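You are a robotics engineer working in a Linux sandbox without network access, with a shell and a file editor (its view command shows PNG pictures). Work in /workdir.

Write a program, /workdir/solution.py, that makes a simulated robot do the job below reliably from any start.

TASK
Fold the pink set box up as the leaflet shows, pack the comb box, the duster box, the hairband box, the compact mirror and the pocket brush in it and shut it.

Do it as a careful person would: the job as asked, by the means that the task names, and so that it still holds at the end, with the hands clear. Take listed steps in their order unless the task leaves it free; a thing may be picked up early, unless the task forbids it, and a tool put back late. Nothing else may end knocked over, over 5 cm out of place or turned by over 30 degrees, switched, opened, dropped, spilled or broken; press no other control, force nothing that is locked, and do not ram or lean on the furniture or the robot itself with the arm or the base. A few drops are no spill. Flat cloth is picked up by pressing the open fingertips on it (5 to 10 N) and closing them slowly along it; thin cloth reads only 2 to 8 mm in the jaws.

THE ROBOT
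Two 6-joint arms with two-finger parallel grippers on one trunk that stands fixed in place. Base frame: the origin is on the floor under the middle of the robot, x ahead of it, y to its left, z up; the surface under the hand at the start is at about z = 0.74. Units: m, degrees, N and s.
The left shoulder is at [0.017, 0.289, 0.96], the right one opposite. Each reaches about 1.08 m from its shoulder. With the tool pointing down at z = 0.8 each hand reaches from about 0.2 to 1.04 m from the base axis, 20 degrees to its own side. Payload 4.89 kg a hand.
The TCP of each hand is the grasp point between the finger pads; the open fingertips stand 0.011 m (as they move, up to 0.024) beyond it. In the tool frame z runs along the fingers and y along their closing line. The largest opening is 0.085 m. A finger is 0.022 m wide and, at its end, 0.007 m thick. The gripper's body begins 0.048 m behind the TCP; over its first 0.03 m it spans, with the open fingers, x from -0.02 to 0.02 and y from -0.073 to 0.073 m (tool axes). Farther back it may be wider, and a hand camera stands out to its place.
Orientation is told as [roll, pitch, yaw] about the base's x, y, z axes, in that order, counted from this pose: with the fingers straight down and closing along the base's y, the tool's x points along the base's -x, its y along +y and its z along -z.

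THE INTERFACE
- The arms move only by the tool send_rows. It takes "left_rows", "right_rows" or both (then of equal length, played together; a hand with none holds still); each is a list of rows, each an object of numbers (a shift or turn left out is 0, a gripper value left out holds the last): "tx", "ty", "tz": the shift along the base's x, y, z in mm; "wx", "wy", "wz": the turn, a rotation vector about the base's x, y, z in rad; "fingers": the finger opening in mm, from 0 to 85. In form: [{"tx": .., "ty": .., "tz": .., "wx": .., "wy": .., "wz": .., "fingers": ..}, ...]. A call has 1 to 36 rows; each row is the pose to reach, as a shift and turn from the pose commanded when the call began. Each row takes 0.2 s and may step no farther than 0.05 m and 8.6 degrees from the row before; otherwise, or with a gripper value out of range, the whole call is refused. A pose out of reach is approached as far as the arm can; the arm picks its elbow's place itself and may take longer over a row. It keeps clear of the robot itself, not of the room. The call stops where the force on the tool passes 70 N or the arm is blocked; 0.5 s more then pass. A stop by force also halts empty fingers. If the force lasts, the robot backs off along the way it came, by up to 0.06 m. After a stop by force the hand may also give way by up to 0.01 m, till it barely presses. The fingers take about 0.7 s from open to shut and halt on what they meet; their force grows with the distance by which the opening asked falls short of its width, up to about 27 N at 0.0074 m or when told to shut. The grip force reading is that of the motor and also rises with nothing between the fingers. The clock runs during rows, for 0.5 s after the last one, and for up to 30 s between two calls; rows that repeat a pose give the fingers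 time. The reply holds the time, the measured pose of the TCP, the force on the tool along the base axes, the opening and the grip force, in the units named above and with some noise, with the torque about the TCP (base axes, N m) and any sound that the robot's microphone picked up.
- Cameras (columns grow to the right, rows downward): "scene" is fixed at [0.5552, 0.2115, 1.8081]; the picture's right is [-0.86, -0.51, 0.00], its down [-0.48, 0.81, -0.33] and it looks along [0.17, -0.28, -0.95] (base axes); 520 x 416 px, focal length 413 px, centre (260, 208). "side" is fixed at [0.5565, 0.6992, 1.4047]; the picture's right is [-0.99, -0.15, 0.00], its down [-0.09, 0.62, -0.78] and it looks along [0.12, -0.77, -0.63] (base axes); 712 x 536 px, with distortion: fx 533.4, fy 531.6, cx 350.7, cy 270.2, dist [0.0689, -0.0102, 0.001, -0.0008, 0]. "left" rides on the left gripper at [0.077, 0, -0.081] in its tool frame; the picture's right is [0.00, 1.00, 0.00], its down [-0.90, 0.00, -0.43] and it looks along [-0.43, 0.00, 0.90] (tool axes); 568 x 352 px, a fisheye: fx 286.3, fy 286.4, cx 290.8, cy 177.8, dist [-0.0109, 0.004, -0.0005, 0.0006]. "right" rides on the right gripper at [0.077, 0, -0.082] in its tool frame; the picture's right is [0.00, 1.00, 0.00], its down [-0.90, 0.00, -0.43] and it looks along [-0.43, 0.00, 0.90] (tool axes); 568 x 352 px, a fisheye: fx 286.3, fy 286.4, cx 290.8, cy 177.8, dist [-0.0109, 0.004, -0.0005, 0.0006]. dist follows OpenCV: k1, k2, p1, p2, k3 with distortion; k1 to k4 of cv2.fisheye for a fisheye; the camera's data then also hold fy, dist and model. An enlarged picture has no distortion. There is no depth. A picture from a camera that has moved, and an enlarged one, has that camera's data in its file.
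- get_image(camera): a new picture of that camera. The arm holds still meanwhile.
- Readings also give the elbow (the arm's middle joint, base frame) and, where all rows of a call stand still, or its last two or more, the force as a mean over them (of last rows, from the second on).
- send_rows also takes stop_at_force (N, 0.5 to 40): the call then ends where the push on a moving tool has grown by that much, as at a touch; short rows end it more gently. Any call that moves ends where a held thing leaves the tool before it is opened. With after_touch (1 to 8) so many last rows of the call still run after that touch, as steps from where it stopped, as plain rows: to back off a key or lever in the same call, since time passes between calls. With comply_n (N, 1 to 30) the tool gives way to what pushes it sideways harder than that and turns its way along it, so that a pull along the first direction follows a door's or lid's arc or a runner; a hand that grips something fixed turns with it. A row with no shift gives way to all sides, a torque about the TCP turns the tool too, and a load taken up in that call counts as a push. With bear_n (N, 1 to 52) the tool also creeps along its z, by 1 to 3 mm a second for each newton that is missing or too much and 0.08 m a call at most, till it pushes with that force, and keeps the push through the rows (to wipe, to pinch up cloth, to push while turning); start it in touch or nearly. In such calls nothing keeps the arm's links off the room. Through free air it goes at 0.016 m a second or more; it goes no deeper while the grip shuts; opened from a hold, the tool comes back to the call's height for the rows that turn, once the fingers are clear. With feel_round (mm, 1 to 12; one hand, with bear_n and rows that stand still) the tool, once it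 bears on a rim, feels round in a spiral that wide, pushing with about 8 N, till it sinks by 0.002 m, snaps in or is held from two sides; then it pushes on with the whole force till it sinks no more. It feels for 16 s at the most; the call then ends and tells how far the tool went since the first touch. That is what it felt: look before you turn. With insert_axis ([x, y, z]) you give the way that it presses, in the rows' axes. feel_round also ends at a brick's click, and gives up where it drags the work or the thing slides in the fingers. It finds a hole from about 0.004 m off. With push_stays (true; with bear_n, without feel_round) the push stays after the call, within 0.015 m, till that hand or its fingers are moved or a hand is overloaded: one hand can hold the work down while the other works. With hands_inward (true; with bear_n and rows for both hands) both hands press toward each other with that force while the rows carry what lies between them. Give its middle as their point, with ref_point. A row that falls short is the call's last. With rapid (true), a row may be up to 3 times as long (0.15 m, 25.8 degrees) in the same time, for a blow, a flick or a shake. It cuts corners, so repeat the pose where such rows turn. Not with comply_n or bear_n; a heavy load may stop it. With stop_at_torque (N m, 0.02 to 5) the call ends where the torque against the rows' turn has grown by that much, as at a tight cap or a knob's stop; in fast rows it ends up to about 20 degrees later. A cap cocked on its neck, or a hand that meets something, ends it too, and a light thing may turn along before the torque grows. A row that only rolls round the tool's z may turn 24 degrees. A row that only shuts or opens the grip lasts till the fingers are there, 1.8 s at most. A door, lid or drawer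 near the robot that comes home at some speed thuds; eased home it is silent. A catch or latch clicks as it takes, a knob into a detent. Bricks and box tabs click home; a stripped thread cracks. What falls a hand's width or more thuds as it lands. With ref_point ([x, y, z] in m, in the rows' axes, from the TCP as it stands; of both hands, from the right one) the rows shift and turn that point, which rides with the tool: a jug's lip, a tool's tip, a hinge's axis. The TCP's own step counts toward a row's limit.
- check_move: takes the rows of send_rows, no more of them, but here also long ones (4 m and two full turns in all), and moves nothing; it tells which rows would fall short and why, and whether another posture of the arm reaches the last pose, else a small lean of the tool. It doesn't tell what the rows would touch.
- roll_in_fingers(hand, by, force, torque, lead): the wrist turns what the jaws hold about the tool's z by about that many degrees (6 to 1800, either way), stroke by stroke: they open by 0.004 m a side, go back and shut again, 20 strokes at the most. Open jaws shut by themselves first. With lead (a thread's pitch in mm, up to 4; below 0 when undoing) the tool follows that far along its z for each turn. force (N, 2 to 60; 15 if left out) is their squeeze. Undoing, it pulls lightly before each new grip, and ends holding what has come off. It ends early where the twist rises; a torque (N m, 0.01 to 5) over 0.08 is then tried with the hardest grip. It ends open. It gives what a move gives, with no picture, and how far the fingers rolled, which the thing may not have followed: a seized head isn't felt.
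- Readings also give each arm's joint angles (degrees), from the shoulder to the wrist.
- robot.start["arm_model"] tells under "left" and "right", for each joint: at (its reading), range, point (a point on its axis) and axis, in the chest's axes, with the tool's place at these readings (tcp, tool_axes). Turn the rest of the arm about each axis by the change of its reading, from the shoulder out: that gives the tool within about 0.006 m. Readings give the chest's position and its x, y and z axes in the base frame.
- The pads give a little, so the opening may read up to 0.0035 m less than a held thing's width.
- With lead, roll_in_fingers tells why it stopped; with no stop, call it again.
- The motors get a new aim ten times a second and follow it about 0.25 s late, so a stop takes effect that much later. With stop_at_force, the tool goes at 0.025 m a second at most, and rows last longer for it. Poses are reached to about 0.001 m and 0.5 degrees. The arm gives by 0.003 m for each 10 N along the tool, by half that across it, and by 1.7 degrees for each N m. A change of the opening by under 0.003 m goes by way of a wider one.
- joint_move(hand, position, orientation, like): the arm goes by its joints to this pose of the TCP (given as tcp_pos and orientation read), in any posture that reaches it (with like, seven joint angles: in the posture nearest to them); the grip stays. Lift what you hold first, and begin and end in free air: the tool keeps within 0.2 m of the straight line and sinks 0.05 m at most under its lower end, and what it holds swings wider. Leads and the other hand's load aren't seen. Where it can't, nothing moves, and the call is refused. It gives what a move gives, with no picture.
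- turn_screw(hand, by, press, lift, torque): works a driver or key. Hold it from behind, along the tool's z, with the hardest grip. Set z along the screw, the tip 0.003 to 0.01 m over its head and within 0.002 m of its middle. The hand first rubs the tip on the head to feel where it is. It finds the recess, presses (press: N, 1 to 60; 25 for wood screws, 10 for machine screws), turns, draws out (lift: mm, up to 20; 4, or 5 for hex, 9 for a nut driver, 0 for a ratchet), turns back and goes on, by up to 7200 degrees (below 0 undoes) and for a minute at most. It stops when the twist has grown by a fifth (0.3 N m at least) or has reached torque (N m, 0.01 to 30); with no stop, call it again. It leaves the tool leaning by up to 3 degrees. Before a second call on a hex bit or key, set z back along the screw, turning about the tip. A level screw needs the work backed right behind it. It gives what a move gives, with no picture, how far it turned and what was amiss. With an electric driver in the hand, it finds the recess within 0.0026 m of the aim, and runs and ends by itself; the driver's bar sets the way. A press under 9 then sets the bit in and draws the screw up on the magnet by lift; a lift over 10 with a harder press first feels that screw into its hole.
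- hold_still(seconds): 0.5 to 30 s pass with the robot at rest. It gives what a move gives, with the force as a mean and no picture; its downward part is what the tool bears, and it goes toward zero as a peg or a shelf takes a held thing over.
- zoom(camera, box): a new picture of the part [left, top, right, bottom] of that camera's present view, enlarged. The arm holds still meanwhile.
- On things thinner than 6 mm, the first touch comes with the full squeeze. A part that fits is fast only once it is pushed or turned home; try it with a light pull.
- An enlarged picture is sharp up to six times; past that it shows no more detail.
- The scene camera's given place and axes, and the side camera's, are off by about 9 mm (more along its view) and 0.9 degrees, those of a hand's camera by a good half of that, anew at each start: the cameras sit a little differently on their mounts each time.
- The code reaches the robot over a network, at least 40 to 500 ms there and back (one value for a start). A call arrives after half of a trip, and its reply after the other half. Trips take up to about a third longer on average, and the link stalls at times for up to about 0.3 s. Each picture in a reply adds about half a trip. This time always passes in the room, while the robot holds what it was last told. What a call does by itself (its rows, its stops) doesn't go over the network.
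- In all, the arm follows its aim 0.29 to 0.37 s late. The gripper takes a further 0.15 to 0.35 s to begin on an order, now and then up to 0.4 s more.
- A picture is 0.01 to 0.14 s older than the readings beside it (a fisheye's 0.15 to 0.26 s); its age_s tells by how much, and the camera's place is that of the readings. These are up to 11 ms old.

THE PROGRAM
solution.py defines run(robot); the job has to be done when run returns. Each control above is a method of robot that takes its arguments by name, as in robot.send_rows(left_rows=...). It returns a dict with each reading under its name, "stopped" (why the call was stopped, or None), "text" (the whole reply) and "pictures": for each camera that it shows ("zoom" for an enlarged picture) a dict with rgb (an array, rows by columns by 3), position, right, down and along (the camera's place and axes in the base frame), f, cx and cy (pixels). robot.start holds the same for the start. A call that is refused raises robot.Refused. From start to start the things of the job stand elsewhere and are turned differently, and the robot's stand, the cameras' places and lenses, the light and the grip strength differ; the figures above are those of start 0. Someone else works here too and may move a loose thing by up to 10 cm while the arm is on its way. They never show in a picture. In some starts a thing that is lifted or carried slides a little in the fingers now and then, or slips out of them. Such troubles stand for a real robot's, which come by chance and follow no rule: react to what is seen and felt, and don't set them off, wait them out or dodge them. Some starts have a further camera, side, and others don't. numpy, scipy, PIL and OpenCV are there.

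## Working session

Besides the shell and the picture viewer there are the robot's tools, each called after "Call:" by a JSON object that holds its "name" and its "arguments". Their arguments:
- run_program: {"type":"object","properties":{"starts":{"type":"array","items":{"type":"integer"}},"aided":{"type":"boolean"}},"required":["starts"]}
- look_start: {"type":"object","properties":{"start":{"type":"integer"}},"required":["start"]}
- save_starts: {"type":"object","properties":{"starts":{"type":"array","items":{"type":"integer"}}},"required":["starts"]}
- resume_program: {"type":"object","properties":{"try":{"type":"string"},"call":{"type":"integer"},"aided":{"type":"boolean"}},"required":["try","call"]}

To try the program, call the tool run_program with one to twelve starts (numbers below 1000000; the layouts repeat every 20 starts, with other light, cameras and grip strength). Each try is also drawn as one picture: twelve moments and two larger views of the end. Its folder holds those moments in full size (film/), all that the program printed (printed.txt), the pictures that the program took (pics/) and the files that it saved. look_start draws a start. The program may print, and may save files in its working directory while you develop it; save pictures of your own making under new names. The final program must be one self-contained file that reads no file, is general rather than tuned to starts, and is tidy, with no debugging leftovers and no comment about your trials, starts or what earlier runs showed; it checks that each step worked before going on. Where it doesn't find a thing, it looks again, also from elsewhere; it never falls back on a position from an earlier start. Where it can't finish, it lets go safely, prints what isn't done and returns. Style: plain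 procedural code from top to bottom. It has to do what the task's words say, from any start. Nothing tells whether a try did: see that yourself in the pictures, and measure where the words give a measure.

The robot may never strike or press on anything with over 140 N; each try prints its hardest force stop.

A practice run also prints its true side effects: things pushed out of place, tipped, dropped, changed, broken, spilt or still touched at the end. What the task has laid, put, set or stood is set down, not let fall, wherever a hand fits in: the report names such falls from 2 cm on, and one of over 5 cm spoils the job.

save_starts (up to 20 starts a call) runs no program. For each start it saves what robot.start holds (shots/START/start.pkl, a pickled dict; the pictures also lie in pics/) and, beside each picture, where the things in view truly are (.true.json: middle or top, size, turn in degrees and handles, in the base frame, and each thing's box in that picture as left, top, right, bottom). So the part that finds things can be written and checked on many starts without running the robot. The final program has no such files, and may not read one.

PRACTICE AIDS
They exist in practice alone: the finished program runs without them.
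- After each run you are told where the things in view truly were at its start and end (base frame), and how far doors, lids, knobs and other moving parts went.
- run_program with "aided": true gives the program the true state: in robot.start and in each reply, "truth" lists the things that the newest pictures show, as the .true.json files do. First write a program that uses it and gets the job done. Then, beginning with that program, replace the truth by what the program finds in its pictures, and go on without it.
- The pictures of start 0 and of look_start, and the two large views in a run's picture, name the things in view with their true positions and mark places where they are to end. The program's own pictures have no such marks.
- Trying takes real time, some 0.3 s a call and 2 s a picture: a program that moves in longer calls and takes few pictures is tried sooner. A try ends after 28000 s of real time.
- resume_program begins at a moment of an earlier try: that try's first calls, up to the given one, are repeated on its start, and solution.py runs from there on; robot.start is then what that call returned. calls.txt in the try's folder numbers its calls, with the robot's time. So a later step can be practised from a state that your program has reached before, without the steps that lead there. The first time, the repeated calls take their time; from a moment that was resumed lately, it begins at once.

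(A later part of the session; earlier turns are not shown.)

```bash
cd /workdir; cat src/h_close.py
```

```text
# ---------------------------------------------------------------- the lid

def ray(angle):
    return np.array([0, cosd(angle), sind(angle)])


def on_lid(wall, lid, length, flap=0, down_flap=0):
    """A point on the outside of the lid, or of its flap, with the three creases at these angles."""
    return ((0, 84.6, 0) + 52.1 * ray(wall) + length * ray(wall + lid) + down_flap * ray(wall + lid + flap)
            + 0.85 * ray(wall + lid + flap - 90))


def behind_lid(wall, lid, length, lean):
    return edge_pose(on_lid(wall, lid, length), BACK, BACK, lean)


def astride_lid(wall, lid, flap, opening, away=0):
    """The fingers come over the flap's end, and their tips stand away beyond its crease."""
    return pose(on_lid(wall, lid, 161.9, flap, away), -ray(wall + lid + flap), NEAR, opening, 0)


def astride_near_wall(opening, away=0):
    return pose((-106, -12, 38) + away * ray(120), -ray(120), FRONT, opening, 0)


def tilted(target, angle):
    """The pose as it rides along when the box is tilted about its front edge."""
    edge, axes = to_base((0, -84.6, 0)), frame()[1]
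    turn = axes @ Rotation.from_euler('x', angle, degrees=True).as_matrix() @ axes.T
    return edge + turn @ (target[0] - edge), turn @ target[1], target[2]


def pinch(hand, name):
    move({hand: [opened(hand, 0)] * 2})
    if not 0.8 < width(hand) < 4:
        raise Failed(f'the {name} is not between the fingers')
    STATE['holds'][hand] = name


def release(hand):
    """Open the fingers a little, if they pinch the card, and draw them off it."""
    if STATE['holds'].pop(hand, None):
        move({hand: [opened(hand, 20)] * 2})
        move({hand: [shifted(STATE[hand], -70 * STATE[hand][1][:, 2])]})


def steady_box():
    """The front hand keeps the box from sliding and tipping: it holds it by the near wall."""
    front = STATE['front']
    if STATE['holds'].get(front) == 'near wall':
        return
    look(front, -90)
    move({front: travel(front, astride_near_wall(40, 60)) + [astride_near_wall(40, 30)] * 2})
    if feel_down(front, astride_near_wall(40)):
        raise Failed('the fingers do not get astride the near wall')
    pinch(front, 'near wall')


def hold_lid():
    """The back hand takes the lid, over the flap. A lid that lies too low for that is lifted by tilting the box."""
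    front, back = STATE['front'], STATE['back']
    if STATE['holds'].get(back) == 'lid':
        return
    wall, lid = EST['back wall'][0], EST['lid'][0]
    tilt = 34 * (wall + lid < 22)
    steady_box()
    way = [tilted(astride_lid(wall - tilt / 7, lid, 0, 70, away), tilt) for away in (80, 20, -15)]
    move({back: travel(back, way[0])})
    tilts = np.linspace(0, tilt, 1 + tilt // 4)
    move({front: [tilted(astride_near_wall(0), angle) for angle in tilts]})
    move({back: way[1:]})
    pinch(back, 'lid')
    move({front: [tilted(astride_near_wall(0), angle) for angle in tilts[::-1]],
          back: [tilted(astride_lid(wall + tilt * 6 / 7 - angle, lid, 0, 0, -15), angle) for angle in tilts[::-1]]})
    set_folds({'back wall': wall + tilt * 6 / 7})


def raise_back_wall():
    """Stand the back wall up by the lid and keep it there a while. It springs back, so that the lid leans open."""
    back = STATE['back']
    hold_lid()
    way = [astride_lid(*angles, 0, 0, -15) for angles in np.linspace((EST['back wall'][0], 4), (89, 5), 8)]
    move({back: way})
    wait(6)
    move({back: [astride_lid(*angles, 0, 0, -15) for angles in np.linspace((89, 5), (33, 0), 8)]})
    set_folds({'back wall': 32, 'lid': 0})
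    release(back)
    check_fold(back, 290, 'back wall', 24)


def fold_wing(side):
    """The back hand holds the lid while the front hand hooks the wing by its upper edge and presses it round."""
    front, s, name = STATE['front'], SIDES[side], side + ' wing'
    hold_lid()
    release(front)
    wall, lid = EST['back wall'][0], EST['lid'][0]

    def over_lid(x, length, height):
        return pose(on_lid(wall, lid, length) + (x * s, 0, 0) + height * ray(wall + lid + 90), -ray(wall + lid + 60), FRONT)

    def at(angle, up=0, out=0):
        return over_lid(111 + out + 34 * cosd(angle), np.interp(angle, (80, 110), (144, 127)) + up,
                        34 * sind(angle) + np.interp(angle, (60, 105, 160), (-22, 6, 7.5)))

    way = [at(angle) for angle in (-12, 10, 35, 60, 80, 92, 105, 120, 138, 152, 162, 162, 162)]
    move({front: travel(front, at(-12, 45)) + way})
    wait(3)
    move({front: [at(125), at(100), at(100, 0, 12), over_lid(117, 140, 90)] + [over_lid(0, 153, 90)] * 3})
    picture = take(front)
    seen_angle(picture, name, range(0, 111, 5))
    locate_box(picture, name)
    if EST[name][0] < 87:
        raise Failed(f'the {name} stands at only {EST[name][0]:.0f} degrees')


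def fold_flap():
    """The back hand takes the flap alone and turns it about its crease."""
    front, back = STATE['front'], STATE['back']
    steady_box()
    release(back)
    wall, lid, flap = (EST[name][0] for name in ('back wall', 'lid', 'flap'))
    way = [astride_lid(wall, lid, flap, 60, away) for away in (70, 15)]
    move({back: travel(back, way[0]) + way[1:]})
    pinch(back, 'flap')
    move({back: [astride_lid(*angles, 0, 15) for angles in np.linspace((wall, lid, flap), (28, 2, 100), 13)]})
    wait(5)
    move({back: [astride_lid(*angles, 0, 15) for angles in np.linspace((28, 2, 100), (30, 0, 57), 6)]})
    set_folds({'back wall': 30, 'lid': 0, 'flap': 57})
    release(back)
    release(front)
    check_fold(back, 290, 'flap', 40, 'back wall')


def shut_lid():
    """The back hand swings the lid over while the front hand tucks the flap in behind the front wall."""
    front, back = STATE['front'], STATE['back']

    def in_front(point, lean=25):
        return edge_pose(point, FRONT, FRONT, lean)

    steady_box()
    way = [behind_lid(min(89, slope - 6), max(6, slope - 89), 130, np.clip(108 - slope, 30, 50))
           for slope in np.linspace(max(14, EST['back wall'][0] - 8), 109, 11)]
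    move({back: travel(back, shifted(way[0], frame()[1] @ (0, 90, 0))) + way[:1]})
    move({back: way[1:] + [behind_lid(89, 20, 110, 30)]}, step=20)
    release(front)
    move({front: [in_front((-40, -140, 100)), in_front((0, -140, 125))]})
    move({back: [behind_lid(89, lid, 110, 25) for lid in (28, 36, 44, 52, 58, 63, 66, 66)]}, step=20)
    move({front: [in_front(on_lid(90, 66, 161.9, flap, 33)) for flap in (45, 64, 64)]})
    for part in (((66, 76, 33), (66, 90, 33), (66, 104, 33), (67, 113, 33)), ((72, 112, 31), (76, 110, 26)),
                 ((79, 106, 20), (80, 100, 18))):
        move({front: [in_front(on_lid(90, lid, 161.9, flap, down)) for lid, flap, down in part],
              back: [behind_lid(90, lid, 110, 25) for lid, _, _ in part]}, step=20)
    move({front: [in_front((0, -110, 70), 30), in_front((0, -110, 35), 40), in_front((0, -87, 35), 40)]})
    way = [behind_lid(90, lid, length, 25) for lid, length in ((84, 110), (88, 110), (88, 130), (90.5, 130))]
    move({back: way + way[-1:]}, step=15)
    wait(8)
    move({back: [raised(STATE[back], height) for height in (65, 200)],
          front: [in_front((0, -130, 45), 40), in_front((0, -180, 150), 40)]}, step=25)
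    set_folds({'back wall': 88, 'lid': 94, 'flap': 86})
    look(front, -90)
    park(front)
    view = edge_pose((0, 140, 90), BACK, BACK, 35)
    move({back: travel(back, view) + [view] * 2})
    if seen_angle(take(back), 'lid', range(94, 40, -2)) < 90:
        raise Failed('the lid did not stay shut')
    park(back)
```

```bash
cd /workdir; cat src/a_model.py src/c_motion.py
```

```text
"""Fold the pink set box, pack the five travel items in it and shut it.

Lengths are in mm and angles in degrees. Work points are given in the box frame: the origin is on
the table under the middle of the box's base, X points away from the robot, Y toward the lid, Z up.
The "front" hand works on the side of the front wall, the "back" hand on the side of the lid.
"""
import re

import cv2
import numpy as np
from scipy.ndimage import (binary_closing, binary_fill_holes, binary_opening, distance_transform_edt, label,
                           map_coordinates)
from scipy.spatial.transform import Rotation

UP = np.array([0.0, 0.0, 1.0])
HANDS = ('left', 'right')
ARM_BASE = {'left': np.array([60.0, 420.0]), 'right': np.array([60.0, -420.0])}
TOOL_DOWN = np.diag([-1.0, 1.0, -1.0])
NEAR, FRONT, BACK = (-1, 0, 0), (0, -1, 0), (0, 1, 0)
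SIDES = {'far': 1, 'near': -1}
MAP_MIDDLE, MAP_HALF, MAP_CELL = np.array([700.0, 0.0]), 800, 5

# What is known so far: x, y and heading of each thing, each crease's angle, each camera's mounting
# error, and how high the item that is being looked at is lifted.
EST = {}
# The robot, its last reply, the hands' roles and the poses last commanded.
STATE = {}


class Failed(Exception):
    """A step cannot be finished."""


def sind(angle):
    return np.sin(np.radians(angle))


def cosd(angle):
    return np.cos(np.radians(angle))


def unit(vector):
    return np.asarray(vector, float) / np.linalg.norm(vector)


def heading(vector):
    return np.degrees(np.arctan2(vector[1], vector[0]))


def wrap(angle):
    return (angle + 180) % 360 - 180


# ---------------------------------------------------------------- shapes of the box and the items

def both_sides(half):
    return half + [(-x, y) for x, y in half[::-1]]


# Panel: parent, a point of its crease, the way it points when flat, its outline when flat.
PANELS = {
    'base': (None, (0, 0), (0, 1), both_sides([(106, -84.6), (106, 84.6)])),
    'front wall': ('base', (0, -84.6), (0, -1), both_sides([(106, -84.6), (106, -136.8)])),
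    'wall top': ('front wall', (0, -136.8), (0, -1), both_sides([(104.3, -136.8), (104.3, -141.3)])),
    'inner wall': ('wall top', (0, -141.3), (0, -1), both_sides(
        [(104.3, -141.3), (101.5, -192.5), (75, -192.5), (73, -194.8), (44, -194.8), (42, -192.5)])),
    'back wall': ('base', (0, 84.6), (0, 1), both_sides([(106, 84.6), (106, 136.7)])),
    'lid': ('back wall', (0, 136.7), (0, 1), both_sides([(103.5, 136.7), (103.5, 298.6)])),
    'flap': ('lid', (0, 298.6), (0, 1), both_sides([(98, 298.6), (87, 344)])),
}
for side, s in SIDES.items():
    PANELS[side + ' wall'] = ('base', (106 * s, 0), (s, 0), [
        (x * s, y) for x, y in [(106, -82.3), (158.4, -82.3), (158.4, 82.3), (106, 82.3)]])
    PANELS[side + ' front ear'] = (side + ' wall', (0, -82.3), (0, -1), [
        (x * s, y) for x, y in [(108, -82.3), (108, -143), (147, -143), (156.8, -123), (156.8, -82.3)]])
    PANELS[side + ' back ear'] = (side + ' wall', (0, 82.3), (0, 1), [
        (x * s, y) for x, y in [(108, 82.3), (108, 138.5), (147, 138.5), (156.8, 119), (156.8, 82.3)]])
    PANELS[side + ' wing'] = ('lid', (102.5 * s, 0), (s, 0), [
        (x * s, y) for x, y in [(102.5, 142), (114, 145.5), (125, 152.5), (138, 169), (148, 190), (148, 277.5),
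                                (102.5, 293.6)]])


def oblong(length, width):
    return [(length / 2 * x, width / 2 * y) for x, y in ((1, 1), (-1, 1), (-1, -1), (1, -1))]


def oval(length, width, middle=0):
    return [(middle + length / 2 * cosd(a), width / 2 * sind(a)) for a in range(0, 360, 20)]


# Item: length, width and height, and the outlines and heights of its parts.
ITEMS = {
    'comb box': ((96, 30, 16), [(oblong(96, 30), 16)]),
    'duster box': ((84, 28, 26), [(oblong(84, 28), 26)]),
    'hairband box': ((52, 40, 22), [(oblong(52, 40), 22)]),
    'compact mirror': ((55, 55, 17), [(oval(55, 55), 16)]),
    'pocket brush': ((102, 40, 25), [(oval(62, 40, 20), 13), ([(0, 8.5), (-51, 8.5), (-51, -8.5), (0, -8.5)], 13)]),
}


def frame(thing='box', place=None):
    """Origin and axes of a thing in the base frame."""
    x, y, angle = EST[thing] if place is None else place
    along, across = np.array([cosd(angle), sind(angle), 0]), np.array([sind(angle), -cosd(angle), 0])
    axes = (across * STATE['mirror'], along) if thing == 'box' else (along, -across)
    return np.array([x, y, STATE['table']]), np.column_stack(axes + (UP,))


def to_base(points, thing='box', place=None):
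    origin, axes = frame(thing, place)
    return origin + np.asarray(points, float) @ axes.T


def to_work(points, place=None):
    origin, axes = frame('box', place)
    return (np.asarray(points, float) - origin) @ axes


def beads(corners, spacing=5):
    """Points all round a polygon."""
    corners = np.asarray(corners, float)
    return np.vstack([np.linspace(a, b, int(np.linalg.norm(b - a) / spacing) + 1, endpoint=False)
                      for a, b in zip(corners, np.roll(corners, -1, axis=0))])


PANEL_BEADS = {name: beads([(x, y, 0) for x, y in panel[3]]) for name, panel in PANELS.items()}
ITEM_BEADS = {name: [] for name in ITEMS}
for name, (_, parts) in ITEMS.items():
    for corners, height in parts:
        ITEM_BEADS[name] += [beads([(x, y, z) for x, y in corners], 3) for z in np.linspace(0, height, 4)]


def faces(thing):
    """The thing's flat faces in the base frame, as it is believed to lie and to be folded."""
    if thing != 'box':
        return [to_base(points + UP * EST['lift'], thing) for points in ITEM_BEADS[thing]]
    placed = {None: (np.eye(3), 0.85 * UP)}
    for name, (parent, crease, outward, _) in PANELS.items():
        turn = cv2.Rodrigues(np.radians(EST[name][0]) * np.array([outward[1], -outward[0], 0.0]))[0]
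        rotation, shift = placed[parent]
        crease = np.array(crease + (0,), float)
        placed[name] = (rotation @ turn, shift + rotation @ (crease - turn @ crease))
    return [to_base(PANEL_BEADS[name] @ placed[name][0].T + placed[name][1]) for name in PANELS]


def set_folds(angles):
    EST.update({name: np.array([float(angle)]) for name, angle in angles.items()})


# ---------------------------------------------------------------- moving the hands

def other(hand):
    return HANDS[hand == 'left']


def own_side(hand):
    return FRONT if hand == STATE['front'] else BACK


def tip_length(opening):
    """How far the fingertips stand beyond the TCP."""
    return 24 - 13 * (opening / 85) ** 2.2


def measured(hand):
    reply = STATE['reply']
    turn = Rotation.from_euler('xyz', reply[hand + '_orientation'], degrees=True).as_matrix()
    return 1000 * np.array(reply[hand + '_tcp_pos']), turn @ TOOL_DOWN


def width(hand):
    return 1000 * STATE['reply'][hand + '_width']


def force(hand):
    return np.array(STATE['reply'].get(hand + '_mean force', STATE['reply'][hand + '_ft_force']))


def base_pose(point, along=-UP, camera=NEAR, opening=0, tips=None):
    """Pose (TCP, axes, opening) with the fingertips at point, as they stand at the opening tips."""
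    z = unit(along)
    x = unit(np.asarray(camera) - z * (z @ camera))
    return point - z * tip_length(opening if tips is None else tips), np.column_stack([x, np.cross(z, x), z]), opening


def pose(point, along=-UP, camera=NEAR, opening=0, tips=None, place=None):
    """The same, given in the box frame."""
    axes = frame('box', place)[1]
    return base_pose(to_base(point, 'box', place), axes @ along, axes @ camera, opening, tips)


def tip_height(target):
    return (target[0] + target[1][:, 2] * tip_length(target[2]))[2] - STATE['table']


def shifted(target, shift):
    return (target[0] + shift,) + target[1:]


def raised(target, height):
    return shifted(target, UP * max(0, height - tip_height(target)))


def opened(hand, opening):
    return STATE[hand][:2] + (opening,)


def between(start, end, share):
    turn = Rotation.from_matrix(end[1] @ start[1].T).as_rotvec()
    return start[0] + (end[0] - start[0]) * share, Rotation.from_rotvec(turn * share).as_matrix() @ start[1], end[2]


def in_steps(start, way, step):
    poses = []
    for end in way:
        turn = np.degrees(Rotation.from_matrix(end[1] @ start[1].T).magnitude())
        count = max(1, int(np.ceil(max(np.linalg.norm(end[0] - start[0]) / step, turn / 8.4))))
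        poses += [between(start, end, (i + 1) / count) for i in range(count)]
        start = end
    return poses


def as_row(start, end):
    turn = Rotation.from_matrix(end[1] @ start[1].T).as_rotvec()
    return dict(zip(('tx', 'ty', 'tz', 'wx', 'wy', 'wz', 'fingers'), map(float, (*(end[0] - start[0]), *turn, end[2]))))


def move(ways, step=45, **options):
    """Take each hand through its list of poses, step mm a row. Gives the text of the replies."""
    paths = {hand: in_steps(STATE[hand], way, step) for hand, way in ways.items()}
    text = ''
    while any(paths.values()):
        count = min(36, max(map(len, paths.values())))
        rows = {hand: (path + (path[-1:] or [STATE[hand]]) * count)[:count] for hand, path in paths.items()}
        reply = STATE['reply'] = STATE['robot'].send_rows(
            **{hand + '_rows': [as_row(STATE[hand], end) for end in part] for hand, part in rows.items()}, **options)
        text += reply['text']
        STATE.update({hand: part[-1] for hand, part in rows.items()})
        if not reply['stopped'] and 'out of reach' not in reply['text']:
            paths = {hand: path[count:] for hand, path in paths.items()}
            continue
        if reply['stopped'] and 'stop_at_force' in options and 'held thing' not in reply['text']:
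            break
        wanted = {hand: STATE[hand] for hand in HANDS}
        STATE.update({hand: measured(hand) + (STATE[hand][2],) for hand in HANDS})
        if 'held thing' not in reply['text']:
            raise Failed(reply['stopped'] or 'a pose was out of reach')
        if STATE['carrying'] or text.count('held thing') > 3:
            raise Failed('it slipped out of the fingers')
        row = int(re.search(r'in row (\d+)', reply['text']).group(1)) - 1
        paths = {hand: in_steps(STATE[hand], paths.get(hand, [])[row:] or [wanted[hand]], 48) for hand in HANDS}
    return text


def feel_down(hand, target, limit=4):
    """Go slowly to the target. Gives whether something was touched on the way.

    A stop well short of the target counts as a touch only when it comes again at the same place.
    """
    while True:
        begin = STATE[hand]
        move({hand: [target]}, step=4, stop_at_force=limit)
        if not STATE['reply']['stopped']:
            return False
        way = target[0] - begin[0]
        gone, whole = (measured(hand)[0] - begin[0]) @ unit(way), np.linalg.norm(way)
        STATE[hand] = between(begin, target, gone / whole)
        if gone < 2.5 or whole - gone < 8:
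            return True


def wait(seconds):
    STATE['reply'] = STATE['robot'].hold_still(seconds=seconds)


def take(camera):
    """A picture. A hand hangs free for it, which also shows how far it is off the pose commanded."""
    if camera in HANDS:
        STATE[camera] = between(STATE[camera], measured(camera) + STATE[camera][2:], 0.5)
    return dict(STATE['robot'].get_image(camera=camera)['pictures'][camera], camera=camera)


def take_scene():
    """The scene camera's whole view at double size, put together from four enlarged quarters."""
    rows, columns = STATE['robot'].start['pictures']['scene']['rgb'].shape[:2]
    tiles = [[STATE['robot'].zoom(camera='scene', box=[left, top, left + columns // 2, top + rows // 2])
              ['pictures']['zoom'] for left in (0, columns // 2)] for top in (0, rows // 2)]
    return dict(tiles[0][0], camera='scene', rgb=np.vstack([np.hstack([tile['rgb'] for tile in row]) for row in tiles]))


def clearance(layer, points):
    """Distance of base-frame points from the table's edge or from the leaflet."""
    if layer not in STATE:
        return np.full(np.shape(points)[:-1], 1000.0)
    cells = (np.asarray(points)[..., :2] - MAP_MIDDLE + MAP_HALF) / MAP_CELL
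    return map_coordinates(STATE[layer], [cells[..., 1].ravel(), cells[..., 0].ravel()], order=1,
                           mode='nearest').reshape(cells.shape[:-1])


def reach(hand, points):
    return np.linalg.norm(np.asarray(points)[..., :2] - ARM_BASE[hand], axis=-1)


def wrist_turn(hand, point, camera):
    """The wrist cannot turn the camera through the side that faces away from the shoulder."""
    return wrap(heading(camera) - heading(ARM_BASE[hand] - point[:2]))


def over_card(target):
    """The pose, raised so far that the hand and what it carries are clear of the card."""
    card = np.vstack(faces('box'))
    apart = np.linalg.norm((card - target[0] - target[1][:, 2] * tip_length(target[2]))[:, :2], axis=1)
    return raised(target, (card[:, 2] - STATE['table'] + 25 - 1.5 * (apart - 65).clip(0)).max())


def travel(hand, target, height=80, step=45):
    """Up, across and down to the target: over the card, round the leaflet, and the way that the wrist can turn."""
    start, end = raised(STATE[hand], height), raised(target, height)
    point, axes, opening = between(start, end, 0.5)
    turns = [wrist_turn(hand, stop[0], stop[1][:, 0]) for stop in (start, end)]
    if abs(wrap(wrist_turn(hand, point, axes[:, 0]) - np.mean(turns))) > 120:
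        axes = np.diag([-1.0, -1.0, 1.0]) @ axes
    needed = min(120, *clearance('leaflet', [start[0], end[0]])) - 3
    for _ in range(8):
        if clearance('leaflet', np.linspace([start[0], end[0]], point, 12)).min() >= needed:
            break
        point = point - [30, 0, 0]
    return [over_card(stop) for stop in [start] + in_steps(start, [(point, axes, opening), end], step)] + [target]


def park(*hands):
    """Take the hands up and aside, out of each other's way and out of the scene camera's."""
    ways = {}
    for hand in hands:
        STATE['holds'].pop(hand, None)
        aside = np.array([370, 640 * np.sign(ARM_BASE[hand][1]), STATE['table'] + 260])
        if np.linalg.norm(STATE[hand][0] - aside) > 40:
            ways[hand] = travel(hand, base_pose(aside), 120)
    if ways:
        move(ways)
```

```bash
cd /workdir; cat src/f_room.py src/g_fold.py src/y_start.py src/z_run.py
```

```text
# ---------------------------------------------------------------- making room

# Half-widths and Y ranges of the oblongs that the card and the fingers sweep.
WORK_AREA = ((118, -207, 356), (172, -155, 305), (200, -85, -35), (190, 235, 285), (25, -235, 385))
# Outermost points that each hand works at, that face the leaflet, and that need the table under them.
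REACHED = {'front': ((176, -60), (202, -122), (0, 200), (0, -215), (50, 40)),
           'back': ((202, 122), (165, 260), (0, 366), (50, -40))}
FAR_SIDE = ((118, -207), (150, -140), (190, -60), (150, 140), (180, 260), (110, 356))
ON_TABLE = ((-100, -85), (-100, 85), (-60, 290), (0, -215), (0, 366))


def choose_first_wall():
    """The side wall and the hand that can work where the blank lies now.

    A finger cannot get at an edge of the card that lies just along the table's edge.
    """
    def amiss(choice):
        side, hand = choice
        rim, finger = (to_base((x * SIDES[side], 60 * own_side(hand)[1], 0)) for x in (158, 182))
        return np.clip([20 - abs(clearance('edge', rim)), reach(hand, finger) - 905, 25 - clearance('leaflet', finger)],
                       0, None).sum()

    return min(((side, STATE[role]) for side in ('near', 'far') for role in ('front', 'back')), key=amiss)


def choose_place(first_side):
    """The nearest place for the box where the hands can work all round it."""
    now, square = EST['box'], 90 * STATE['mirror']
    near_rims = [(-148, 260)] + [(-158, -60)] * (first_side == 'far')
    shifts = plan_grid((0, 0), 300, 5, 0).reshape(-1, 1, 3) * [1, 1, 0]
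    best, best_place = np.inf, now
    for angle in np.append(square + np.arange(-12, 13, 3), np.clip(now[2], square - 15, square + 15)):
        def spots(points, share=1):
            place = (now[0], now[1], now[2] + share * (angle - now[2]))
            return to_base([(x, y, 0) for x, y in points], 'box', place) + share * shifts

        amiss = [reach(STATE[role], spots(points)) - 885 for role, points in REACHED.items()]
        amiss += [30 - clearance('leaflet', spots(FAR_SIDE)), 10 - clearance('edge', spots(ON_TABLE)),
                  np.minimum(20, clearance('leaflet', spots(FAR_SIDE, 0))) - clearance('leaflet', spots(FAR_SIDE, 0.4)),
                  22 - np.abs(clearance('edge', spots(near_rims)))]
        finger = spots([(-165, 260)])[:, 0]
        cramped = (420 - reach(STATE['back'], finger)).clip(0) * (clearance('edge', finger) > -15)
        effort = np.linalg.norm(shifts[:, 0], axis=1) + 2 * abs(angle - now[2])
        cost = effort + 50 * (effort > 0) + 3 * cramped + 10 * np.hstack(amiss).clip(0).sum(axis=1)
        if cost.min() < best:
            best, best_place = cost.min(), np.append(now[:2] + shifts[cost.argmin(), 0, :2], angle)
    return best_place


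def in_work_area(points, goal, margin):
    """Which base-frame points the work would meet, with the box anywhere on its way to the goal."""
    met = np.zeros(len(points), bool)
    for place in np.linspace(EST['box'], goal, 8):
        x, y, _ = to_work(points, place).T
        for half, low, high in WORK_AREA:
            met |= (np.abs(x) < half + margin) & (y > low - margin) & (y < high + margin)
    return met


def free_spot(name, hand, goal):
    """The nearest place for an item that is within easy reach and out of the way."""
    spots = plan_grid(EST[name], 600, 10, 0).reshape(-1, 3)
    free = (clearance('edge', spots) > 70) & (clearance('leaflet', spots) > 130) & ~in_work_area(spots, goal, 65)
    free &= (reach(hand, spots) > 380) & (reach(hand, spots) < 820)
    for item in ITEMS.keys() - {name}:
        free &= np.linalg.norm(spots[:, :2] - EST[item][:2], axis=1) > 115
    if not free.any():
        raise Failed(f'there is no free spot for the {name}')
    spots = spots[free, :2]
    return np.append(spots[np.linalg.norm(spots - EST[name][:2], axis=1).argmin()], EST[name][2])


def put_aside(name, goal):
    grip = pick_up(name)
    place = free_spot(name, grip[0], goal)
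    carry(name, grip, place)
    if locate_item(name, set_down(name, grip, place)) < 0.5:
        raise Failed(f'the {name} is not where it was put')


def make_room():
    """Choose the working place. Move the items that lie on the blank, in the way or barely within reach."""
    STATE['first wall'] = choose_first_wall()
    goal = STATE['goal'] = choose_place(STATE['first wall'][0])
    for name in ITEMS:
        too_far = min(reach(hand, EST[name]) for hand in HANDS) > 895
        if too_far or in_work_area(np.vstack(faces(name)), goal, 0).any():
            put_aside(name, goal)
    park(*HANDS)


# ---------------------------------------------------------------- folding

def look(hand, y, *loose):
    """Look down on the box with the fingers over y, and find it anew. Gives the picture."""
    view = over_card(pose((0, y, 170), camera=own_side(hand)))
    STATE['holds'].pop(hand, None)
    move({hand: travel(hand, view) + [view] * 2})
    picture = take(hand)
    if not locate_box(picture, *loose):
        raise Failed('the box is not where it was')
    return picture


def check_fold(hand, y, name, least, *loose):
    """Look whether the panel stands at least that far up."""
    picture = look(hand, y)
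    seen_angle(picture, name, range(0, 111, 5))
    locate_box(picture, name, *loose)
    if EST[name][0] < least:
        raise Failed(f'the {name} stands at only {EST[name][0]:.0f} degrees')


def check_ear(hand, y, name, before):
    """Look whether the ear has gone in, or still stands out where it did before."""
    picture = look(hand, y, name.split()[0] + ' wall')
    if seen_angle(picture, name, (90, before, 0)) < 90:
        raise Failed(f'the {name} still stands out')


def hold(hand, y, look_y):
    """Pin the card to the table at y with one hand, while the other one looks on from look_y."""
    if STATE['holds'].get(hand) == y:
        return
    look(other(hand), look_y)
    camera = own_side(hand)
    spots = [pose((0, y, z), (0, -0.2 * camera[1], -1), camera) for z in (20, 8, 1, -5, -5, -5)]
    move({hand: travel(hand, spots[0]) + spots[1:]})
    if not 6 < force(hand)[2] < 35:
        raise Failed('the fingers do not bear on the card as they should')
    STATE['holds'][hand] = y


def edge_pose(point, outward, camera, lean=0):
    """The shut fingers stand outward of point, touch it with their tips' edge and lean outward."""
    outward = np.array(outward, float)
    return pose(point + 11 * (outward * cosd(lean) - UP * sind(lean)), -UP * cosd(lean) - outward * sind(lean), camera)


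def round_crease(crease, outward, camera):
    """Gives the function from an angle and a radius about a level crease to the fingers' pose."""
    def at(angle, radius, lift=0):
        point = np.array(crease) + radius * (np.array(outward) * cosd(angle) + UP * sind(angle))
        return edge_pose(point + UP * lift, outward, camera)
    return at


def catch_edge(hand, at, length):
    """Press the fingers against a flat panel's edge. Gives the way on, which lifts the panel by it to 58 degrees.

    Fingertips that go away from the robot bear only lightly on the table, for under a load they would dig in;
    they keep pushing on as they rise instead.
    """
    way = travel(hand, at(0, length + 6, 40)) + [at(0, length + 6, lift) for lift in (8, 1, 1)]
    if at(0, 0)[0][0] - at(0, 10)[0][0] > 5:
        move({hand: way + [at(0, length + 6)]})
        move({hand: [STATE[hand]] * 3 + [at(0, length - 2.5)] * 3}, step=2.5, bear_n=1.2)
        STATE[hand] = shifted(STATE[hand], UP * (measured(hand)[0] - STATE[hand][0] - 0.4))
        rise = ((0.5, 4), (3, 5.2), (8, 6.2), (15, 7), (23, 7.6), (32, 8))
    else:
        move({hand: way + [at(0, length + 6, -2.5)]})
        move({hand: [at(0, length - 4, -3)] * 3}, step=2.5)
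        rise = ((8, 4.4), (16, 4.8), (24, 5.2), (32, 5.6))
    way = [at(angle * 53 / length, length - push, -1) for angle, push in rise]
    return way + [at(angle, length - rise[-1][1] - 0.4, -1) for angle in (46, 58)]


def overfold(hand, at, length, top, seconds):
    """Fold a panel well past upright and keep it there, so that it springs back to upright."""
    way = catch_edge(hand, at, length) + [at(72, length - 8)]
    move({hand: way + [at(angle, length - 10) for angle in (86, 100, 115, top - 14, top - 4, top, top, top)]})
    wait(seconds)
    move({hand: [at(110, length - 4), at(80, length), at(60, length + 10), at(60, length + 10, 25)]})


def fold_wall(first):
    side, hand = STATE['first wall']
    if not first:
        side, hand = 'far' if side == 'near' else 'near', STATE['front']
    s, end = SIDES[side], own_side(hand)[1]
    ears = (side + ' front ear', side + ' back ear')
    hold(other(hand), -70 * end, 90 * end)
    overfold(hand, round_crease((106 * s, 60 * end, 0), (s, 0, 0), NEAR), 52.3, 153, 6)
    set_folds({side + ' wall': 88, ears[0]: -12, ears[1]: -12})
    check_fold(hand, 90 * end, side + ' wall', 80, *ears)


def drag_box():
    """Slide the blank to its working place by the wall that stands."""
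    (side, hand), goal = STATE['first wall'], STATE['goal']

    def arrived():
        return np.abs((EST['box'] - goal) / (8, 8, 3)).max() < 1

    def astride(height, opening, place=None):
        return pose((106 * SIDES[side], 0, height), camera=own_side(hand), opening=opening, tips=0, place=place)

    if arrived():
        return
    park(other(hand))
    look(hand, 90 * own_side(hand)[1])
    move({hand: travel(hand, astride(62, 50)) + [astride(62, 50)] * 2})
    if feel_down(hand, astride(28, 50)):
        raise Failed('the fingers do not get astride the wall')
    move({hand: [astride(28, 0)] * 2})
    move({hand: [astride(28, 0, place) for place in np.linspace(EST['box'], goal, 6)] + [astride(28, 0, goal)] * 2}, step=15)
    EST['box'] = goal.copy()
    move({hand: [astride(28, 30)] * 2})
    look(hand, 90 * own_side(hand)[1])
    if not arrived():
        raise Failed('the blank did not come along')


def swing_ear(hand, s, end, begin, top):
    """Swing an ear in about its upright crease, well past square, and keep it there a moment."""
    def at(angle, radius=38, height=7, gap=0):
        ear = np.array([-s * sind(angle), end * cosd(angle), 0])
        face = np.array([s * cosd(angle), end * sind(angle), 0])
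        tips = (106 * s, 82.3 * end, height) + radius * ear + face * (np.abs(face) @ (11, 11.5, 0) + 1 + gap)
        return pose(tips, -UP * cosd(15) - face * sind(15), NEAR)

    begin = min(0, begin + 10)
    way = travel(hand, at(begin, 40, 30, 15)) + [at(begin, 40, 7, 15)] + [at(angle) for angle in np.linspace(begin, top, 11)]
    move({hand: way + way[-1:] * 2})
    wait(2)
    move({hand: [at(120), at(90), at(60, 45), at(60, 45, 75)]})


def fold_front_ear(side):
    """Swing the ear in, then set its wall upright again."""
    front, s, name = STATE['front'], SIDES[side], side + ' front ear'
    hold(STATE['back'], 70, -90)
    before = EST[name][0]
    swing_ear(front, s, -1, before, 161)
    upright = [edge_pose((x * s, -60, 35), (s, 0, 0), NEAR) for x in (125, 112, 106, 104.5, 104.5, 104.5, 125)]
    move({front: travel(front, upright[0], 75) + upright[1:]})
    set_folds({name: 90})
    check_ear(front, -90, name, before)


def roll_front_wall():
    """Raise the front wall against the ears, roll it over them and push it down inside."""
    front = STATE['front']
    hold(STATE['back'], 70, -90)
    inner = round_crease((0, -139, 0), FRONT, FRONT)
    wall = round_crease((0, -84.6, 0), FRONT, FRONT)
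    top = round_crease((0, -88.6, 56.6), FRONT, FRONT)
    way = catch_edge(front, inner, 53) + [inner(68, 47.5, -1), inner(68, 47.5, -8)]
    move({front: way + list(map(wall, np.linspace(35, 112, 8), (74, 70, 69, 70, 72, 75, 78, 81)))})
    move({front: [top(angle, 40) for angle in (155, 168, 178)]})
    for part in (((-69, 51, 0), (-68, 45, 0)), ((-67, 39, 0), (-66, 34, 0)), ((-67, 27, 3), (-71, 22, 6)),
                 ((-75, 20, 10),) * 2, ((-78, 20, 10),) * 2):
        move({front: [edge_pose((0, y, z), BACK, FRONT, lean) for y, z, lean in part]})
    if (force(front) @ frame()[1])[1] < 2.5:
        raise Failed('the inner wall is not behind the fingers')


def latch_front_wall():
    """One open finger keeps the inner wall in while the other presses the wall down till its tabs click."""
    front = STATE['front']

    def at(y, z, roll=35, yaw=14, lean=0):
        turn = Rotation.from_euler('yxz', [-roll, -lean, -yaw], degrees=True).as_matrix()
        return pose((-35, y, z) + turn @ (35, 11, 0), -turn[:, 2], -turn[:, 1], 70)

    def press(y):
        move({front: [at(y, 23)] * 2})
        return any('click' in move({front: [at(y, z)] * 3}) for z in (6, 2, -2, -6, -9))

    move({front: [opened(front, 70)] * 2})
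    move({front: [at(-78, 26, roll, 0, 10) for roll in (0, 8, 16, 24, 30, 35)]
          + [at(-78.5, 25, 35, 7, 5), at(-79, 25), at(-81, 24)]})
    STATE['latched'] = any(press(y) for y in (-82.5, -84.5, -81, -86))
    move({front: [at(-80, 25), at(-65, 30, 35, 10)] + [pose((0, -40, 45), (0, 0.2, -1), FRONT, w) for w in (70, 0)]})
    if not STATE['latched']:
        raise Failed('the tabs did not click')


def fold_front_wall():
    if not STATE['latched']:
        roll_front_wall()
        latch_front_wall()
    set_folds({name: 89.5 for name in ('front wall', 'wall top', 'inner wall', 'near wall', 'far wall')})
    check_fold(STATE['front'], -90, 'front wall', 80)
    set_folds({'front wall': 89.5})


def fold_back_ear(side):
    back, name = STATE['back'], side + ' back ear'
    hold(STATE['front'], -45, 120)
    before = EST[name][0]
    swing_ear(back, SIDES[side], 1, before, 163)
    set_folds({name: 90})
    check_ear(back, 120, name, before)


# ---------------------------------------------------------------- the job

def start(robot):
    STATE.clear()
    STATE.update(robot=robot, reply=robot.start, table=740.0, mirror=1, carrying=None, holds={}, found=set(), packed=[],
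                 latched=False, neutral={camera: 0.07 for camera in HANDS + ('scene',)})
    STATE.update({hand: measured(hand) + (min(85, width(hand)),) for hand in HANDS})
    EST.update({camera: np.zeros(6) for camera in STATE['neutral']})
    EST.update({thing: np.zeros(3) for thing in ('box', *ITEMS)})
    EST['lift'] = np.zeros(1)
    set_folds({name: 0 for name in PANELS})


def withdraw():
    """Put down what is held, draw the fingers back the way that they point and take the hands aside."""
    if STATE['carrying']:
        put_back()
    let_go(*HANDS)
    move({hand: [shifted(STATE[hand], -50 * STATE[hand][1][:, 2])] for hand in HANDS})
    park(*HANDS)


def find_all_anew():
    scene = take_scene()
    if not locate_box(scene):
        look_for('box', scene)
        EST['box'][2] = wrap(EST['box'][2])
    revise_folds(scene)
    locate_box(scene)
    find_items(scene)


def attempt(words, step, *arguments):
    """Do a step. If it fails, withdraw, find everything anew and do it again. Gives whether it was done."""
    for tries in range(4):
        try:
            if tries:
                withdraw()
                find_all_anew()
            step(*arguments)
            return True
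        except (Failed, STATE['robot'].Refused) as trouble:
            print(f'Trying to {words}: {trouble}')
    return False


def run(robot):
    start(robot)
    steps = [('find the things', survey),
             ('make room', make_room),
             ('fold the first side wall', fold_wall, True),
             ('slide the blank to its working place', drag_box),
             ('fold the second side wall', fold_wall, False),
             *((f'fold the {side} front ear', fold_front_ear, side) for side in ('near', 'far')),
             ('fold and latch the front wall', fold_front_wall),
             *((f'fold the {side} back ear', fold_back_ear, side) for side in ('near', 'far')),
             ('raise the back wall', raise_back_wall),
             *((f'fold the {side} wing', fold_wing, side) for side in ('far', 'near')),
             ('fold the flap', fold_flap),
             *((f'pack the {name}', pack, name) for name in ITEMS),
             ('shut the lid', shut_lid)]
    while steps and attempt(*steps[0]):
        steps.pop(0)
    if not steps:
        print('The box is folded, packed and shut.')
        return
    print('Not done: ' + ', '.join(step[0] for step in steps))
    try:
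        withdraw()
    except (Failed, robot.Refused) as trouble:
        print(f'The hands could not be taken aside: {trouble}')
```

```bash
cd /workdir; cat src/b_vision.py src/d_survey.py
```

```text
# ---------------------------------------------------------------- pictures

def project(picture, points):
    """Pixels of base-frame points, allowing for the camera's mounting error."""
    error = EST[picture['camera']]
    axes = np.column_stack([picture['right'], picture['down'], picture['along']])
    origin = 1000 * np.asarray(picture['position']) + axes @ error[:3]
    seen = (points - origin) @ (axes @ cv2.Rodrigues(np.radians(error[3:]))[0])
    if picture.get('model') == 'fisheye':
        radius = np.hypot(seen[..., 0], seen[..., 1]) + 1e-9
        angle = np.arctan2(radius, seen[..., 2])
        scale = angle * np.polyval(list(picture['dist'])[::-1] + [1], angle ** 2) / radius
    else:
        scale = 1 / seen[..., 2]
    return seen[..., :2] * scale[..., None] * [picture['f'], picture.get('fy', picture['f'])] + [
        picture['cx'] - 0.5, picture['cy'] - 0.5]


def sample(image, pixels):
    return cv2.remap(image.astype(np.float32), pixels.astype(np.float32), None, cv2.INTER_LINEAR)


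def tints(picture):
    """Brightness, magenta against green, and red against blue, of each pixel."""
    if 'tints' not in picture:
        smooth = cv2.GaussianBlur(picture['rgb'].astype(np.float32), (0, 0), 0.8)
        red, green, blue = np.moveaxis(np.log(smooth + 4), 2, 0)
        picture['tints'] = smooth.max(axis=2), (red + blue) / 2 - green, red - blue
    return picture['tints']


def filled_hull(mask):
    image = np.zeros(mask.shape, np.uint8)
    if mask.any():
        cv2.fillConvexPoly(image, cv2.convexHull(cv2.findNonZero(mask.astype(np.uint8))), 1)
    return image > 0


def grown(mask, size):
    return cv2.dilate(mask.astype(np.uint8), np.ones((2 * size + 1, 2 * size + 1))) > 0


def colour_mask(picture, thing):
    """The pixels whose colour the thing may have.

    Glare turns an item white, the card tinges what lies close to it, and its cut edges are thin and white.
    """
    neutral = STATE['neutral'][picture['camera']]
    if (thing, neutral) in picture:
        return picture[thing, neutral]
    bright, magenta, warm = tints(picture)
    teal = (bright > 70) & (magenta < -0.15) & (warm < neutral - 0.45)
    green = (magenta < -0.1) & (bright > 22) & (bright < 150) & ~teal
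    pink = (magenta > 0.07) & (warm > neutral + 0.08) & (bright > 70)
    pink |= (magenta > 0.13) & (warm > neutral + 0.15) & (bright > 40) | (magenta > 0.02) & (bright > 245)
    light = bright > (min(170, 1.7 * np.median(bright[green])) if green.any() else 120)
    tinged = grown(pink, 25) & (picture['camera'] in HANDS)
    not_blue, not_yellow = warm > min(neutral, 0) - 0.15, warm < max(neutral, 0) + 0.13 + 0.09 * tinged
    white = light & (np.abs(magenta) < 0.06) & not_blue & not_yellow
    thin = cv2.morphologyEx(picture['rgb'][..., 1], cv2.MORPH_TOPHAT, np.ones((11, 11))) > 35
    mask = {
        'table': green,
        'box': pink | thin & grown(pink, 6) & (magenta > -0.06),
        'leaflet': light & (np.abs(magenta) < 0.08),
        'comb box': white,
        'duster box': light & (magenta < 0.04) & not_blue & ((magenta > -0.18) | (warm > neutral + 0.2)),
        'hairband box': white | (np.abs(magenta + 0.03) < 0.1) & (bright > 45) & (warm < neutral - 0.35 + 0.25 * light),
        'compact mirror': (bright > 70) & (magenta > 0.09) & (warm < neutral),
        'pocket brush': teal,
    }[thing]
    if thing == 'pocket brush':
        labels, count = label(grown(teal, 40 if picture['camera'] in HANDS else 14))
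        for group in range(1, count + 1):
            mask = mask | grown(filled_hull(teal & (labels == group)), 2) & ~green & ~(pink & light)
    if thing in ITEMS:
        mask = ~grown(~grown(mask, 1), 1)
        gaps = label(~mask)[0]
        mask |= np.bincount(gaps.ravel())[gaps] < 5000
    picture[thing, neutral] = mask
    return mask


def silhouette(picture, thing):
    image = np.zeros(picture['rgb'].shape[:2], np.uint8)
    for face in faces(thing):
        cv2.fillPoly(image, [np.round(16 * project(picture, face)).astype(np.int32)], 1, shift=4)
    return image


def find_edges(picture, thing, reach):
    """Match the thing's expected outline to the picture.

    Gives the matched points' indices, their outward normals, the pixels where the edge
    really is, and how many points were looked for, leaving out those that something hides.
    """
    rings = [project(picture, face) for face in faces(thing)]
    pixels = np.vstack(rings)
    normals = np.vstack([np.roll(ring, -1, axis=0) - ring for ring in rings])[:, ::-1] * [1, -1]
    normals /= np.linalg.norm(normals, axis=1, keepdims=True) + 1e-9
    covered = sample(silhouette(picture, thing), pixels[:, None] + normals[:, None] * np.array([[-3], [3]])) > 0.3
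    normals[covered[:, 1]] *= -1
    in_view = ((pixels > 6) & (pixels < np.array(picture['rgb'].shape[1::-1]) - 7)).all(axis=1)
    index = np.flatnonzero((covered[:, 0] != covered[:, 1]) & in_view)
    if not len(index):
        return index, normals[index], pixels[index], 0
    steps = np.arange(-reach - 3, reach + 3.1, 0.5)
    probes = pixels[index, None] + normals[index, None] * steps[:, None]
    mask = colour_mask(picture, thing)
    inside = sample(mask, probes)
    level = sample(picture['rgb'][..., 0] / 255 if thing == 'box' else cv2.blur(mask * 1.0, (3, 3)), probes)
    drop = (level[:, 4:-8] - level[:, 8:-4]) * (inside[:, :-12] > 0.5) * (inside[:, 12:] < 0.5)
    steps = steps[6:-6]
    best = np.argmax(drop * (1 - 0.5 * np.abs(steps) / reach), axis=1)
    weight = np.clip(drop, 0, 1) ** 2 * (np.abs(steps - steps[best, None]) <= 1.5)
    offset = (weight @ steps) / (weight.sum(axis=1) + 1e-9)
    found = drop[np.arange(len(best)), best] > 0.08
    edge = pixels[index] + normals[index] * offset[:, None]
    plain = sample(mask | colour_mask(picture, 'table'), probes[:, 2 * reach:2 * reach + 7:3]).min(axis=1) > 0.5
    return index[found], normals[index][found], edge[found], (found | plain).sum()


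def fit(thing, pictures, free, reaches=(12, 8, 5, 3, 3)):
    """Adjust the free estimates (name: how far off each number may be) till the outline fits.

    Gives the share of the outline in view that the pictures bear out.
    """
    slots = [(name, i) for name, spread in free.items() for i in range(len(spread))]
    spread = np.concatenate(list(free.values())).astype(float)
    EST.update({name: EST[name].copy() for name in free})
    moved, support = np.zeros(len(slots)), 0
    for reach in reaches:
        matches = [find_edges(picture, thing, reach) for picture in pictures]

        def misfit():
            points = np.vstack(faces(thing))
            return np.concatenate([((project(picture, points[index]) - edge) * normals).sum(axis=1)
                                   for picture, (index, normals, edge, _) in zip(pictures, matches)])

        errors = misfit()
        slopes = np.zeros((len(errors), len(slots)))
        for k, (name, i) in enumerate(slots):
            EST[name][i] += 0.01
            slopes[:, k] = (misfit() - errors) / 0.01
            EST[name][i] -= 0.01
        step = np.zeros(len(slots))
        for scale in (reach / 2, reach / 3, reach / 4, reach / 5):
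            weighted = slopes.T / (1 + ((errors + slopes @ step) / scale) ** 2) ** 2 / (1 + reach / 3)
            step = -np.linalg.solve(weighted @ slopes + np.diag(spread ** -2), weighted @ errors + moved / spread ** 2)
        for (name, i), change in zip(slots, step):
            EST[name][i] += change
        moved += step
        support = (np.abs(errors + slopes @ step) < 1.5).sum() / max(20, sum(match[3] for match in matches))
    return support


def mismatch(picture):
    """How many pixels show card where none is expected, or none where it is. Only the table counts in full then."""
    drawn, card = silhouette(picture, 'box') > 0, colour_mask(picture, 'box')
    bare = np.maximum(colour_mask(picture, 'table'), 0.3 * (~card & (tints(picture)[0] > 70)))
    return (card & ~drawn).sum() + bare[drawn].sum()


def plan_grid(middle, half, spacing, height):
    """Base-frame points of a square, level grid."""
    ticks = np.arange(-half, half + 1, spacing)
    x, y = np.meshgrid(middle[0] + ticks, middle[1] + ticks)
    return np.dstack([x, y, np.full(x.shape, STATE['table'] + height)])


def middle_and_axis(points):
    spread = np.cov(points[:, :2].T)
    return points[:, :2].mean(axis=0), heading([spread[0, 0] - spread[1, 1], 2 * spread[0, 1]]) / 2


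def may_lie_at(thing, point):
    """A thing lies on the table and not on the leaflet's face, and an item not where another one is."""
    others = [np.linalg.norm(EST[item][:2] - point) for item in STATE['found'] - {thing} if thing in ITEMS]
    return clearance('edge', point) > 0 and clearance('leaflet', point) > 0 and min(others, default=99) > 20


def overlap(picture, name):
    """How well an item's expected outline covers the patch of its colour there, from 0 to 1."""
    drawn, labels = silhouette(picture, name) > 0, label(colour_mask(picture, name))[0]
    patch = labels == np.bincount(labels[drawn], minlength=2)[1:].argmax() + 1
    return (drawn & patch).sum() / max(1, (drawn | patch).sum())


def search(thing, picture, middle, half):
    """Look for the thing anywhere within half of middle. Gives the support for the best place found."""
    if thing == 'box':
        spacing, height, area, reaches = 4, 0, 110000, (30, 24, 18, 12, 8, 5, 3, 3)
    else:
        length, breadth, tall = ITEMS[thing][0]
        spacing, height, area, reaches = 1.5, tall / 2, length * breadth, (10, 7, 5, 3, 3)
    grid = plan_grid(middle, half, spacing, height)
    pixels = project(picture, grid)
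    labels = label(sample(colour_mask(picture, thing), pixels) > 0.5)[0]
    sizes = np.bincount(labels.ravel()) * spacing ** 2 / area
    best, best_place = 0, EST[thing]
    for blob in np.flatnonzero((sizes[1:] > 0.15) & (sizes[1:] < 2.5)) + 1:
        centre, axis = middle_and_axis(grid[labels == blob])
        if not may_lie_at(thing, centre):
            continue
        around = plan_grid(centre, 100 * spacing, 2 * spacing, height)
        for angle in (axis, axis + 180, best_place[2]):
            EST[thing] = np.array([centre[0], centre[1], angle])
            for _ in range(2):
                drawn = around[sample(silhouette(picture, thing), project(picture, around)) > 0.5]
                if len(drawn):
                    EST[thing][:2] += centre - drawn[:, :2].mean(axis=0)
            support = fit(thing, [picture], {thing: (50, 50, 30)}, reaches)
            if thing != 'box':
                support = overlap(picture, thing)
            if support > best:
                best, best_place = support, EST[thing]
    EST[thing] = best_place
    return best


# ---------------------------------------------------------------- finding things

def locate_box(picture, *loose):
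    """Find the box near where it was last seen, with the angles of the loose panels. Gives whether it is there."""
    before = dict(EST)
    for spread, reaches in ((5, (12, 8, 5, 3, 3)), (20, (40, 30, 20, 12, 8, 5, 3, 3))):
        if fit('box', [picture], {'box': (spread, spread, spread / 4), **{name: (8,) for name in loose}}, reaches) > 0.5:
            return True
        EST.update(before)
    return False


def seen_angle(picture, name, angles):
    """Of these angles, the one at which the panel agrees best with the picture."""
    def misses(angle):
        set_folds({name: angle})
        return mismatch(picture)

    set_folds({name: min(angles, key=misses)})
    return EST[name][0]


def revise_folds(picture):
    """Correct the angle of each panel that plainly stands otherwise than believed."""
    for name in 2 * list(PANELS)[1:]:
        believed, misses = EST[name][0], mismatch(picture)
        seen_angle(picture, name, range(0, 101, 10))
        if mismatch(picture) > misses - 200:
            set_folds({name: believed})


def locate_item(name, picture):
    """Find an item where it was last seen or farther off. Gives how well it fits the picture."""
    before = EST[name]
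    fit(name, [picture], {name: (8, 8, 10)}, (10, 7, 5, 3, 3))
    support = overlap(picture, name)
    if support < 0.8:
        EST[name] = before
        support = search(name, picture, before, 180)
    return support


def look_for(thing, scene):
    """Find a thing anywhere: in the scene picture, else with the hands' cameras. Gives that picture."""
    before = EST[thing]
    if search(thing, scene, (700, 0), 720) > 0.5:
        return scene
    for x, y in [EST['box'][:2]] * (thing != 'box') + [(560, 280), (560, -280), (720, 470), (720, -470), (500, 60)]:
        hand = 'left' if y > 0 else 'right'
        view = base_pose(np.array([x, y, STATE['table'] + 300]), opening=85)
        move({hand: travel(hand, view, 300) + [view] * 2})
        picture = take(hand)
        park(hand)
        if search(thing, picture, (700, 0), 720) > 0.5:
            return picture
    EST[thing] = before
    raise Failed(f'the {thing} is nowhere to be seen')


def find_items(scene):
    for name in ITEMS:
        if name not in STATE['packed']:
            look_for(name, scene)
            STATE['found'].add(name)


def map_table(scene):
    """Make the maps of the distance to the table's edge and to the leaflet."""
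    pixels = project(scene, plan_grid(MAP_MIDDLE, MAP_HALF, MAP_CELL, 0))
    green = binary_opening(sample(colour_mask(scene, 'table'), pixels) > 0.5, iterations=2)
    labels = label(green)[0]
    table = filled_hull(green & (np.bincount(labels.ravel())[labels] * MAP_CELL ** 2 > 20000))
    STATE['edge'] = MAP_CELL * (distance_transform_edt(table) - distance_transform_edt(~table))
    pale = binary_closing(sample(colour_mask(scene, 'leaflet'), pixels) > 0.5, iterations=2)
    pale &= (STATE['edge'] > 15) & (sample(silhouette(scene, 'box'), pixels) < 0.1)
    labels = label(binary_opening(binary_fill_holes(pale), iterations=2))[0]
    if labels.any():
        sheet = labels == np.bincount(labels.ravel())[1:].argmax() + 1
        sheet = filled_hull(sheet | np.roll(sheet, 150 // MAP_CELL, axis=1))
        STATE['leaflet'] = MAP_CELL * distance_transform_edt(~sheet)


def note_white(picture):
    """The card's pink tells how warm this camera shows plain white."""
    _, magenta, warm = tints(picture)
    card = (cv2.erode(silhouette(picture, 'box'), np.ones((9, 9))) > 0) & (magenta > 0.07)
    if card.any():
        STATE['neutral'][picture['camera']] = np.median(warm[card]) - 0.23


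def measure_table():
    heights = []
    for hand, y, camera in ((STATE['front'], -60, FRONT), (STATE['back'], 70, BACK)):
        move({hand: travel(hand, pose((0, y, 25), camera=camera))})
        if feel_down(hand, pose((0, y, -25), camera=camera)):
            heights.append(measured(hand)[0][2] - tip_length(0) - 1.7)
        move({hand: travel(hand, pose((0, 3 * y, 170), camera=camera))})
    if not heights:
        raise Failed('the fingers do not meet the card')
    STATE['table'] = min(heights)


def calibrate():
    """See the flat blank from several sides: that gives its place and the cameras' mounting errors."""
    front, back = STATE['front'], STATE['back']
    pictures = []
    for x, y_front, y_back, across, lengthwise in ((-20, -110, 290, -1, -1), (-50, -60, 230, -1, 0), (0, -90, 240, 0, 1)):
        views = {front: pose((x, y_front, 170), camera=(across, -lengthwise, 0), opening=85),
                 back: pose((x, y_back, 170), camera=(across, lengthwise, 0), opening=85)}
        move({hand: travel(hand, view) + [view] * 2 for hand, view in views.items()})
        pictures += [take(front), take(back)]
    mount = (4, 4, 6, 0.4, 0.4, 0.4)
    support = fit('box', pictures, {'box': (25, 25, 2), 'left': mount, 'right': mount}, (30, 24, 18, 12, 8, 5, 3, 3))
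    if support < 0.6:
        EST.update({hand: np.zeros(6) for hand in HANDS})
        raise Failed('the views of the blank do not agree')
    for picture in pictures[-2:]:
        note_white(picture)


def survey():
    STATE['found'].clear()
    set_folds({name: 0 for name in PANELS})
    park(*HANDS)
    note_white(look_for('box', take('scene')))
    EST['box'][2] = wrap(EST['box'][2])
    STATE['mirror'] = np.sign(EST['box'][2])
    STATE['back'], STATE['front'] = HANDS if STATE['mirror'] > 0 else HANDS[::-1]
    measure_table()
    calibrate()
    park(*HANDS)
    scene = take_scene()
    fit('box', [scene], {'scene': (9, 9, 15, 1, 1, 1)}, (36, 28, 20, 12, 8, 5, 3, 3))
    map_table(scene)
    find_items(scene)
```

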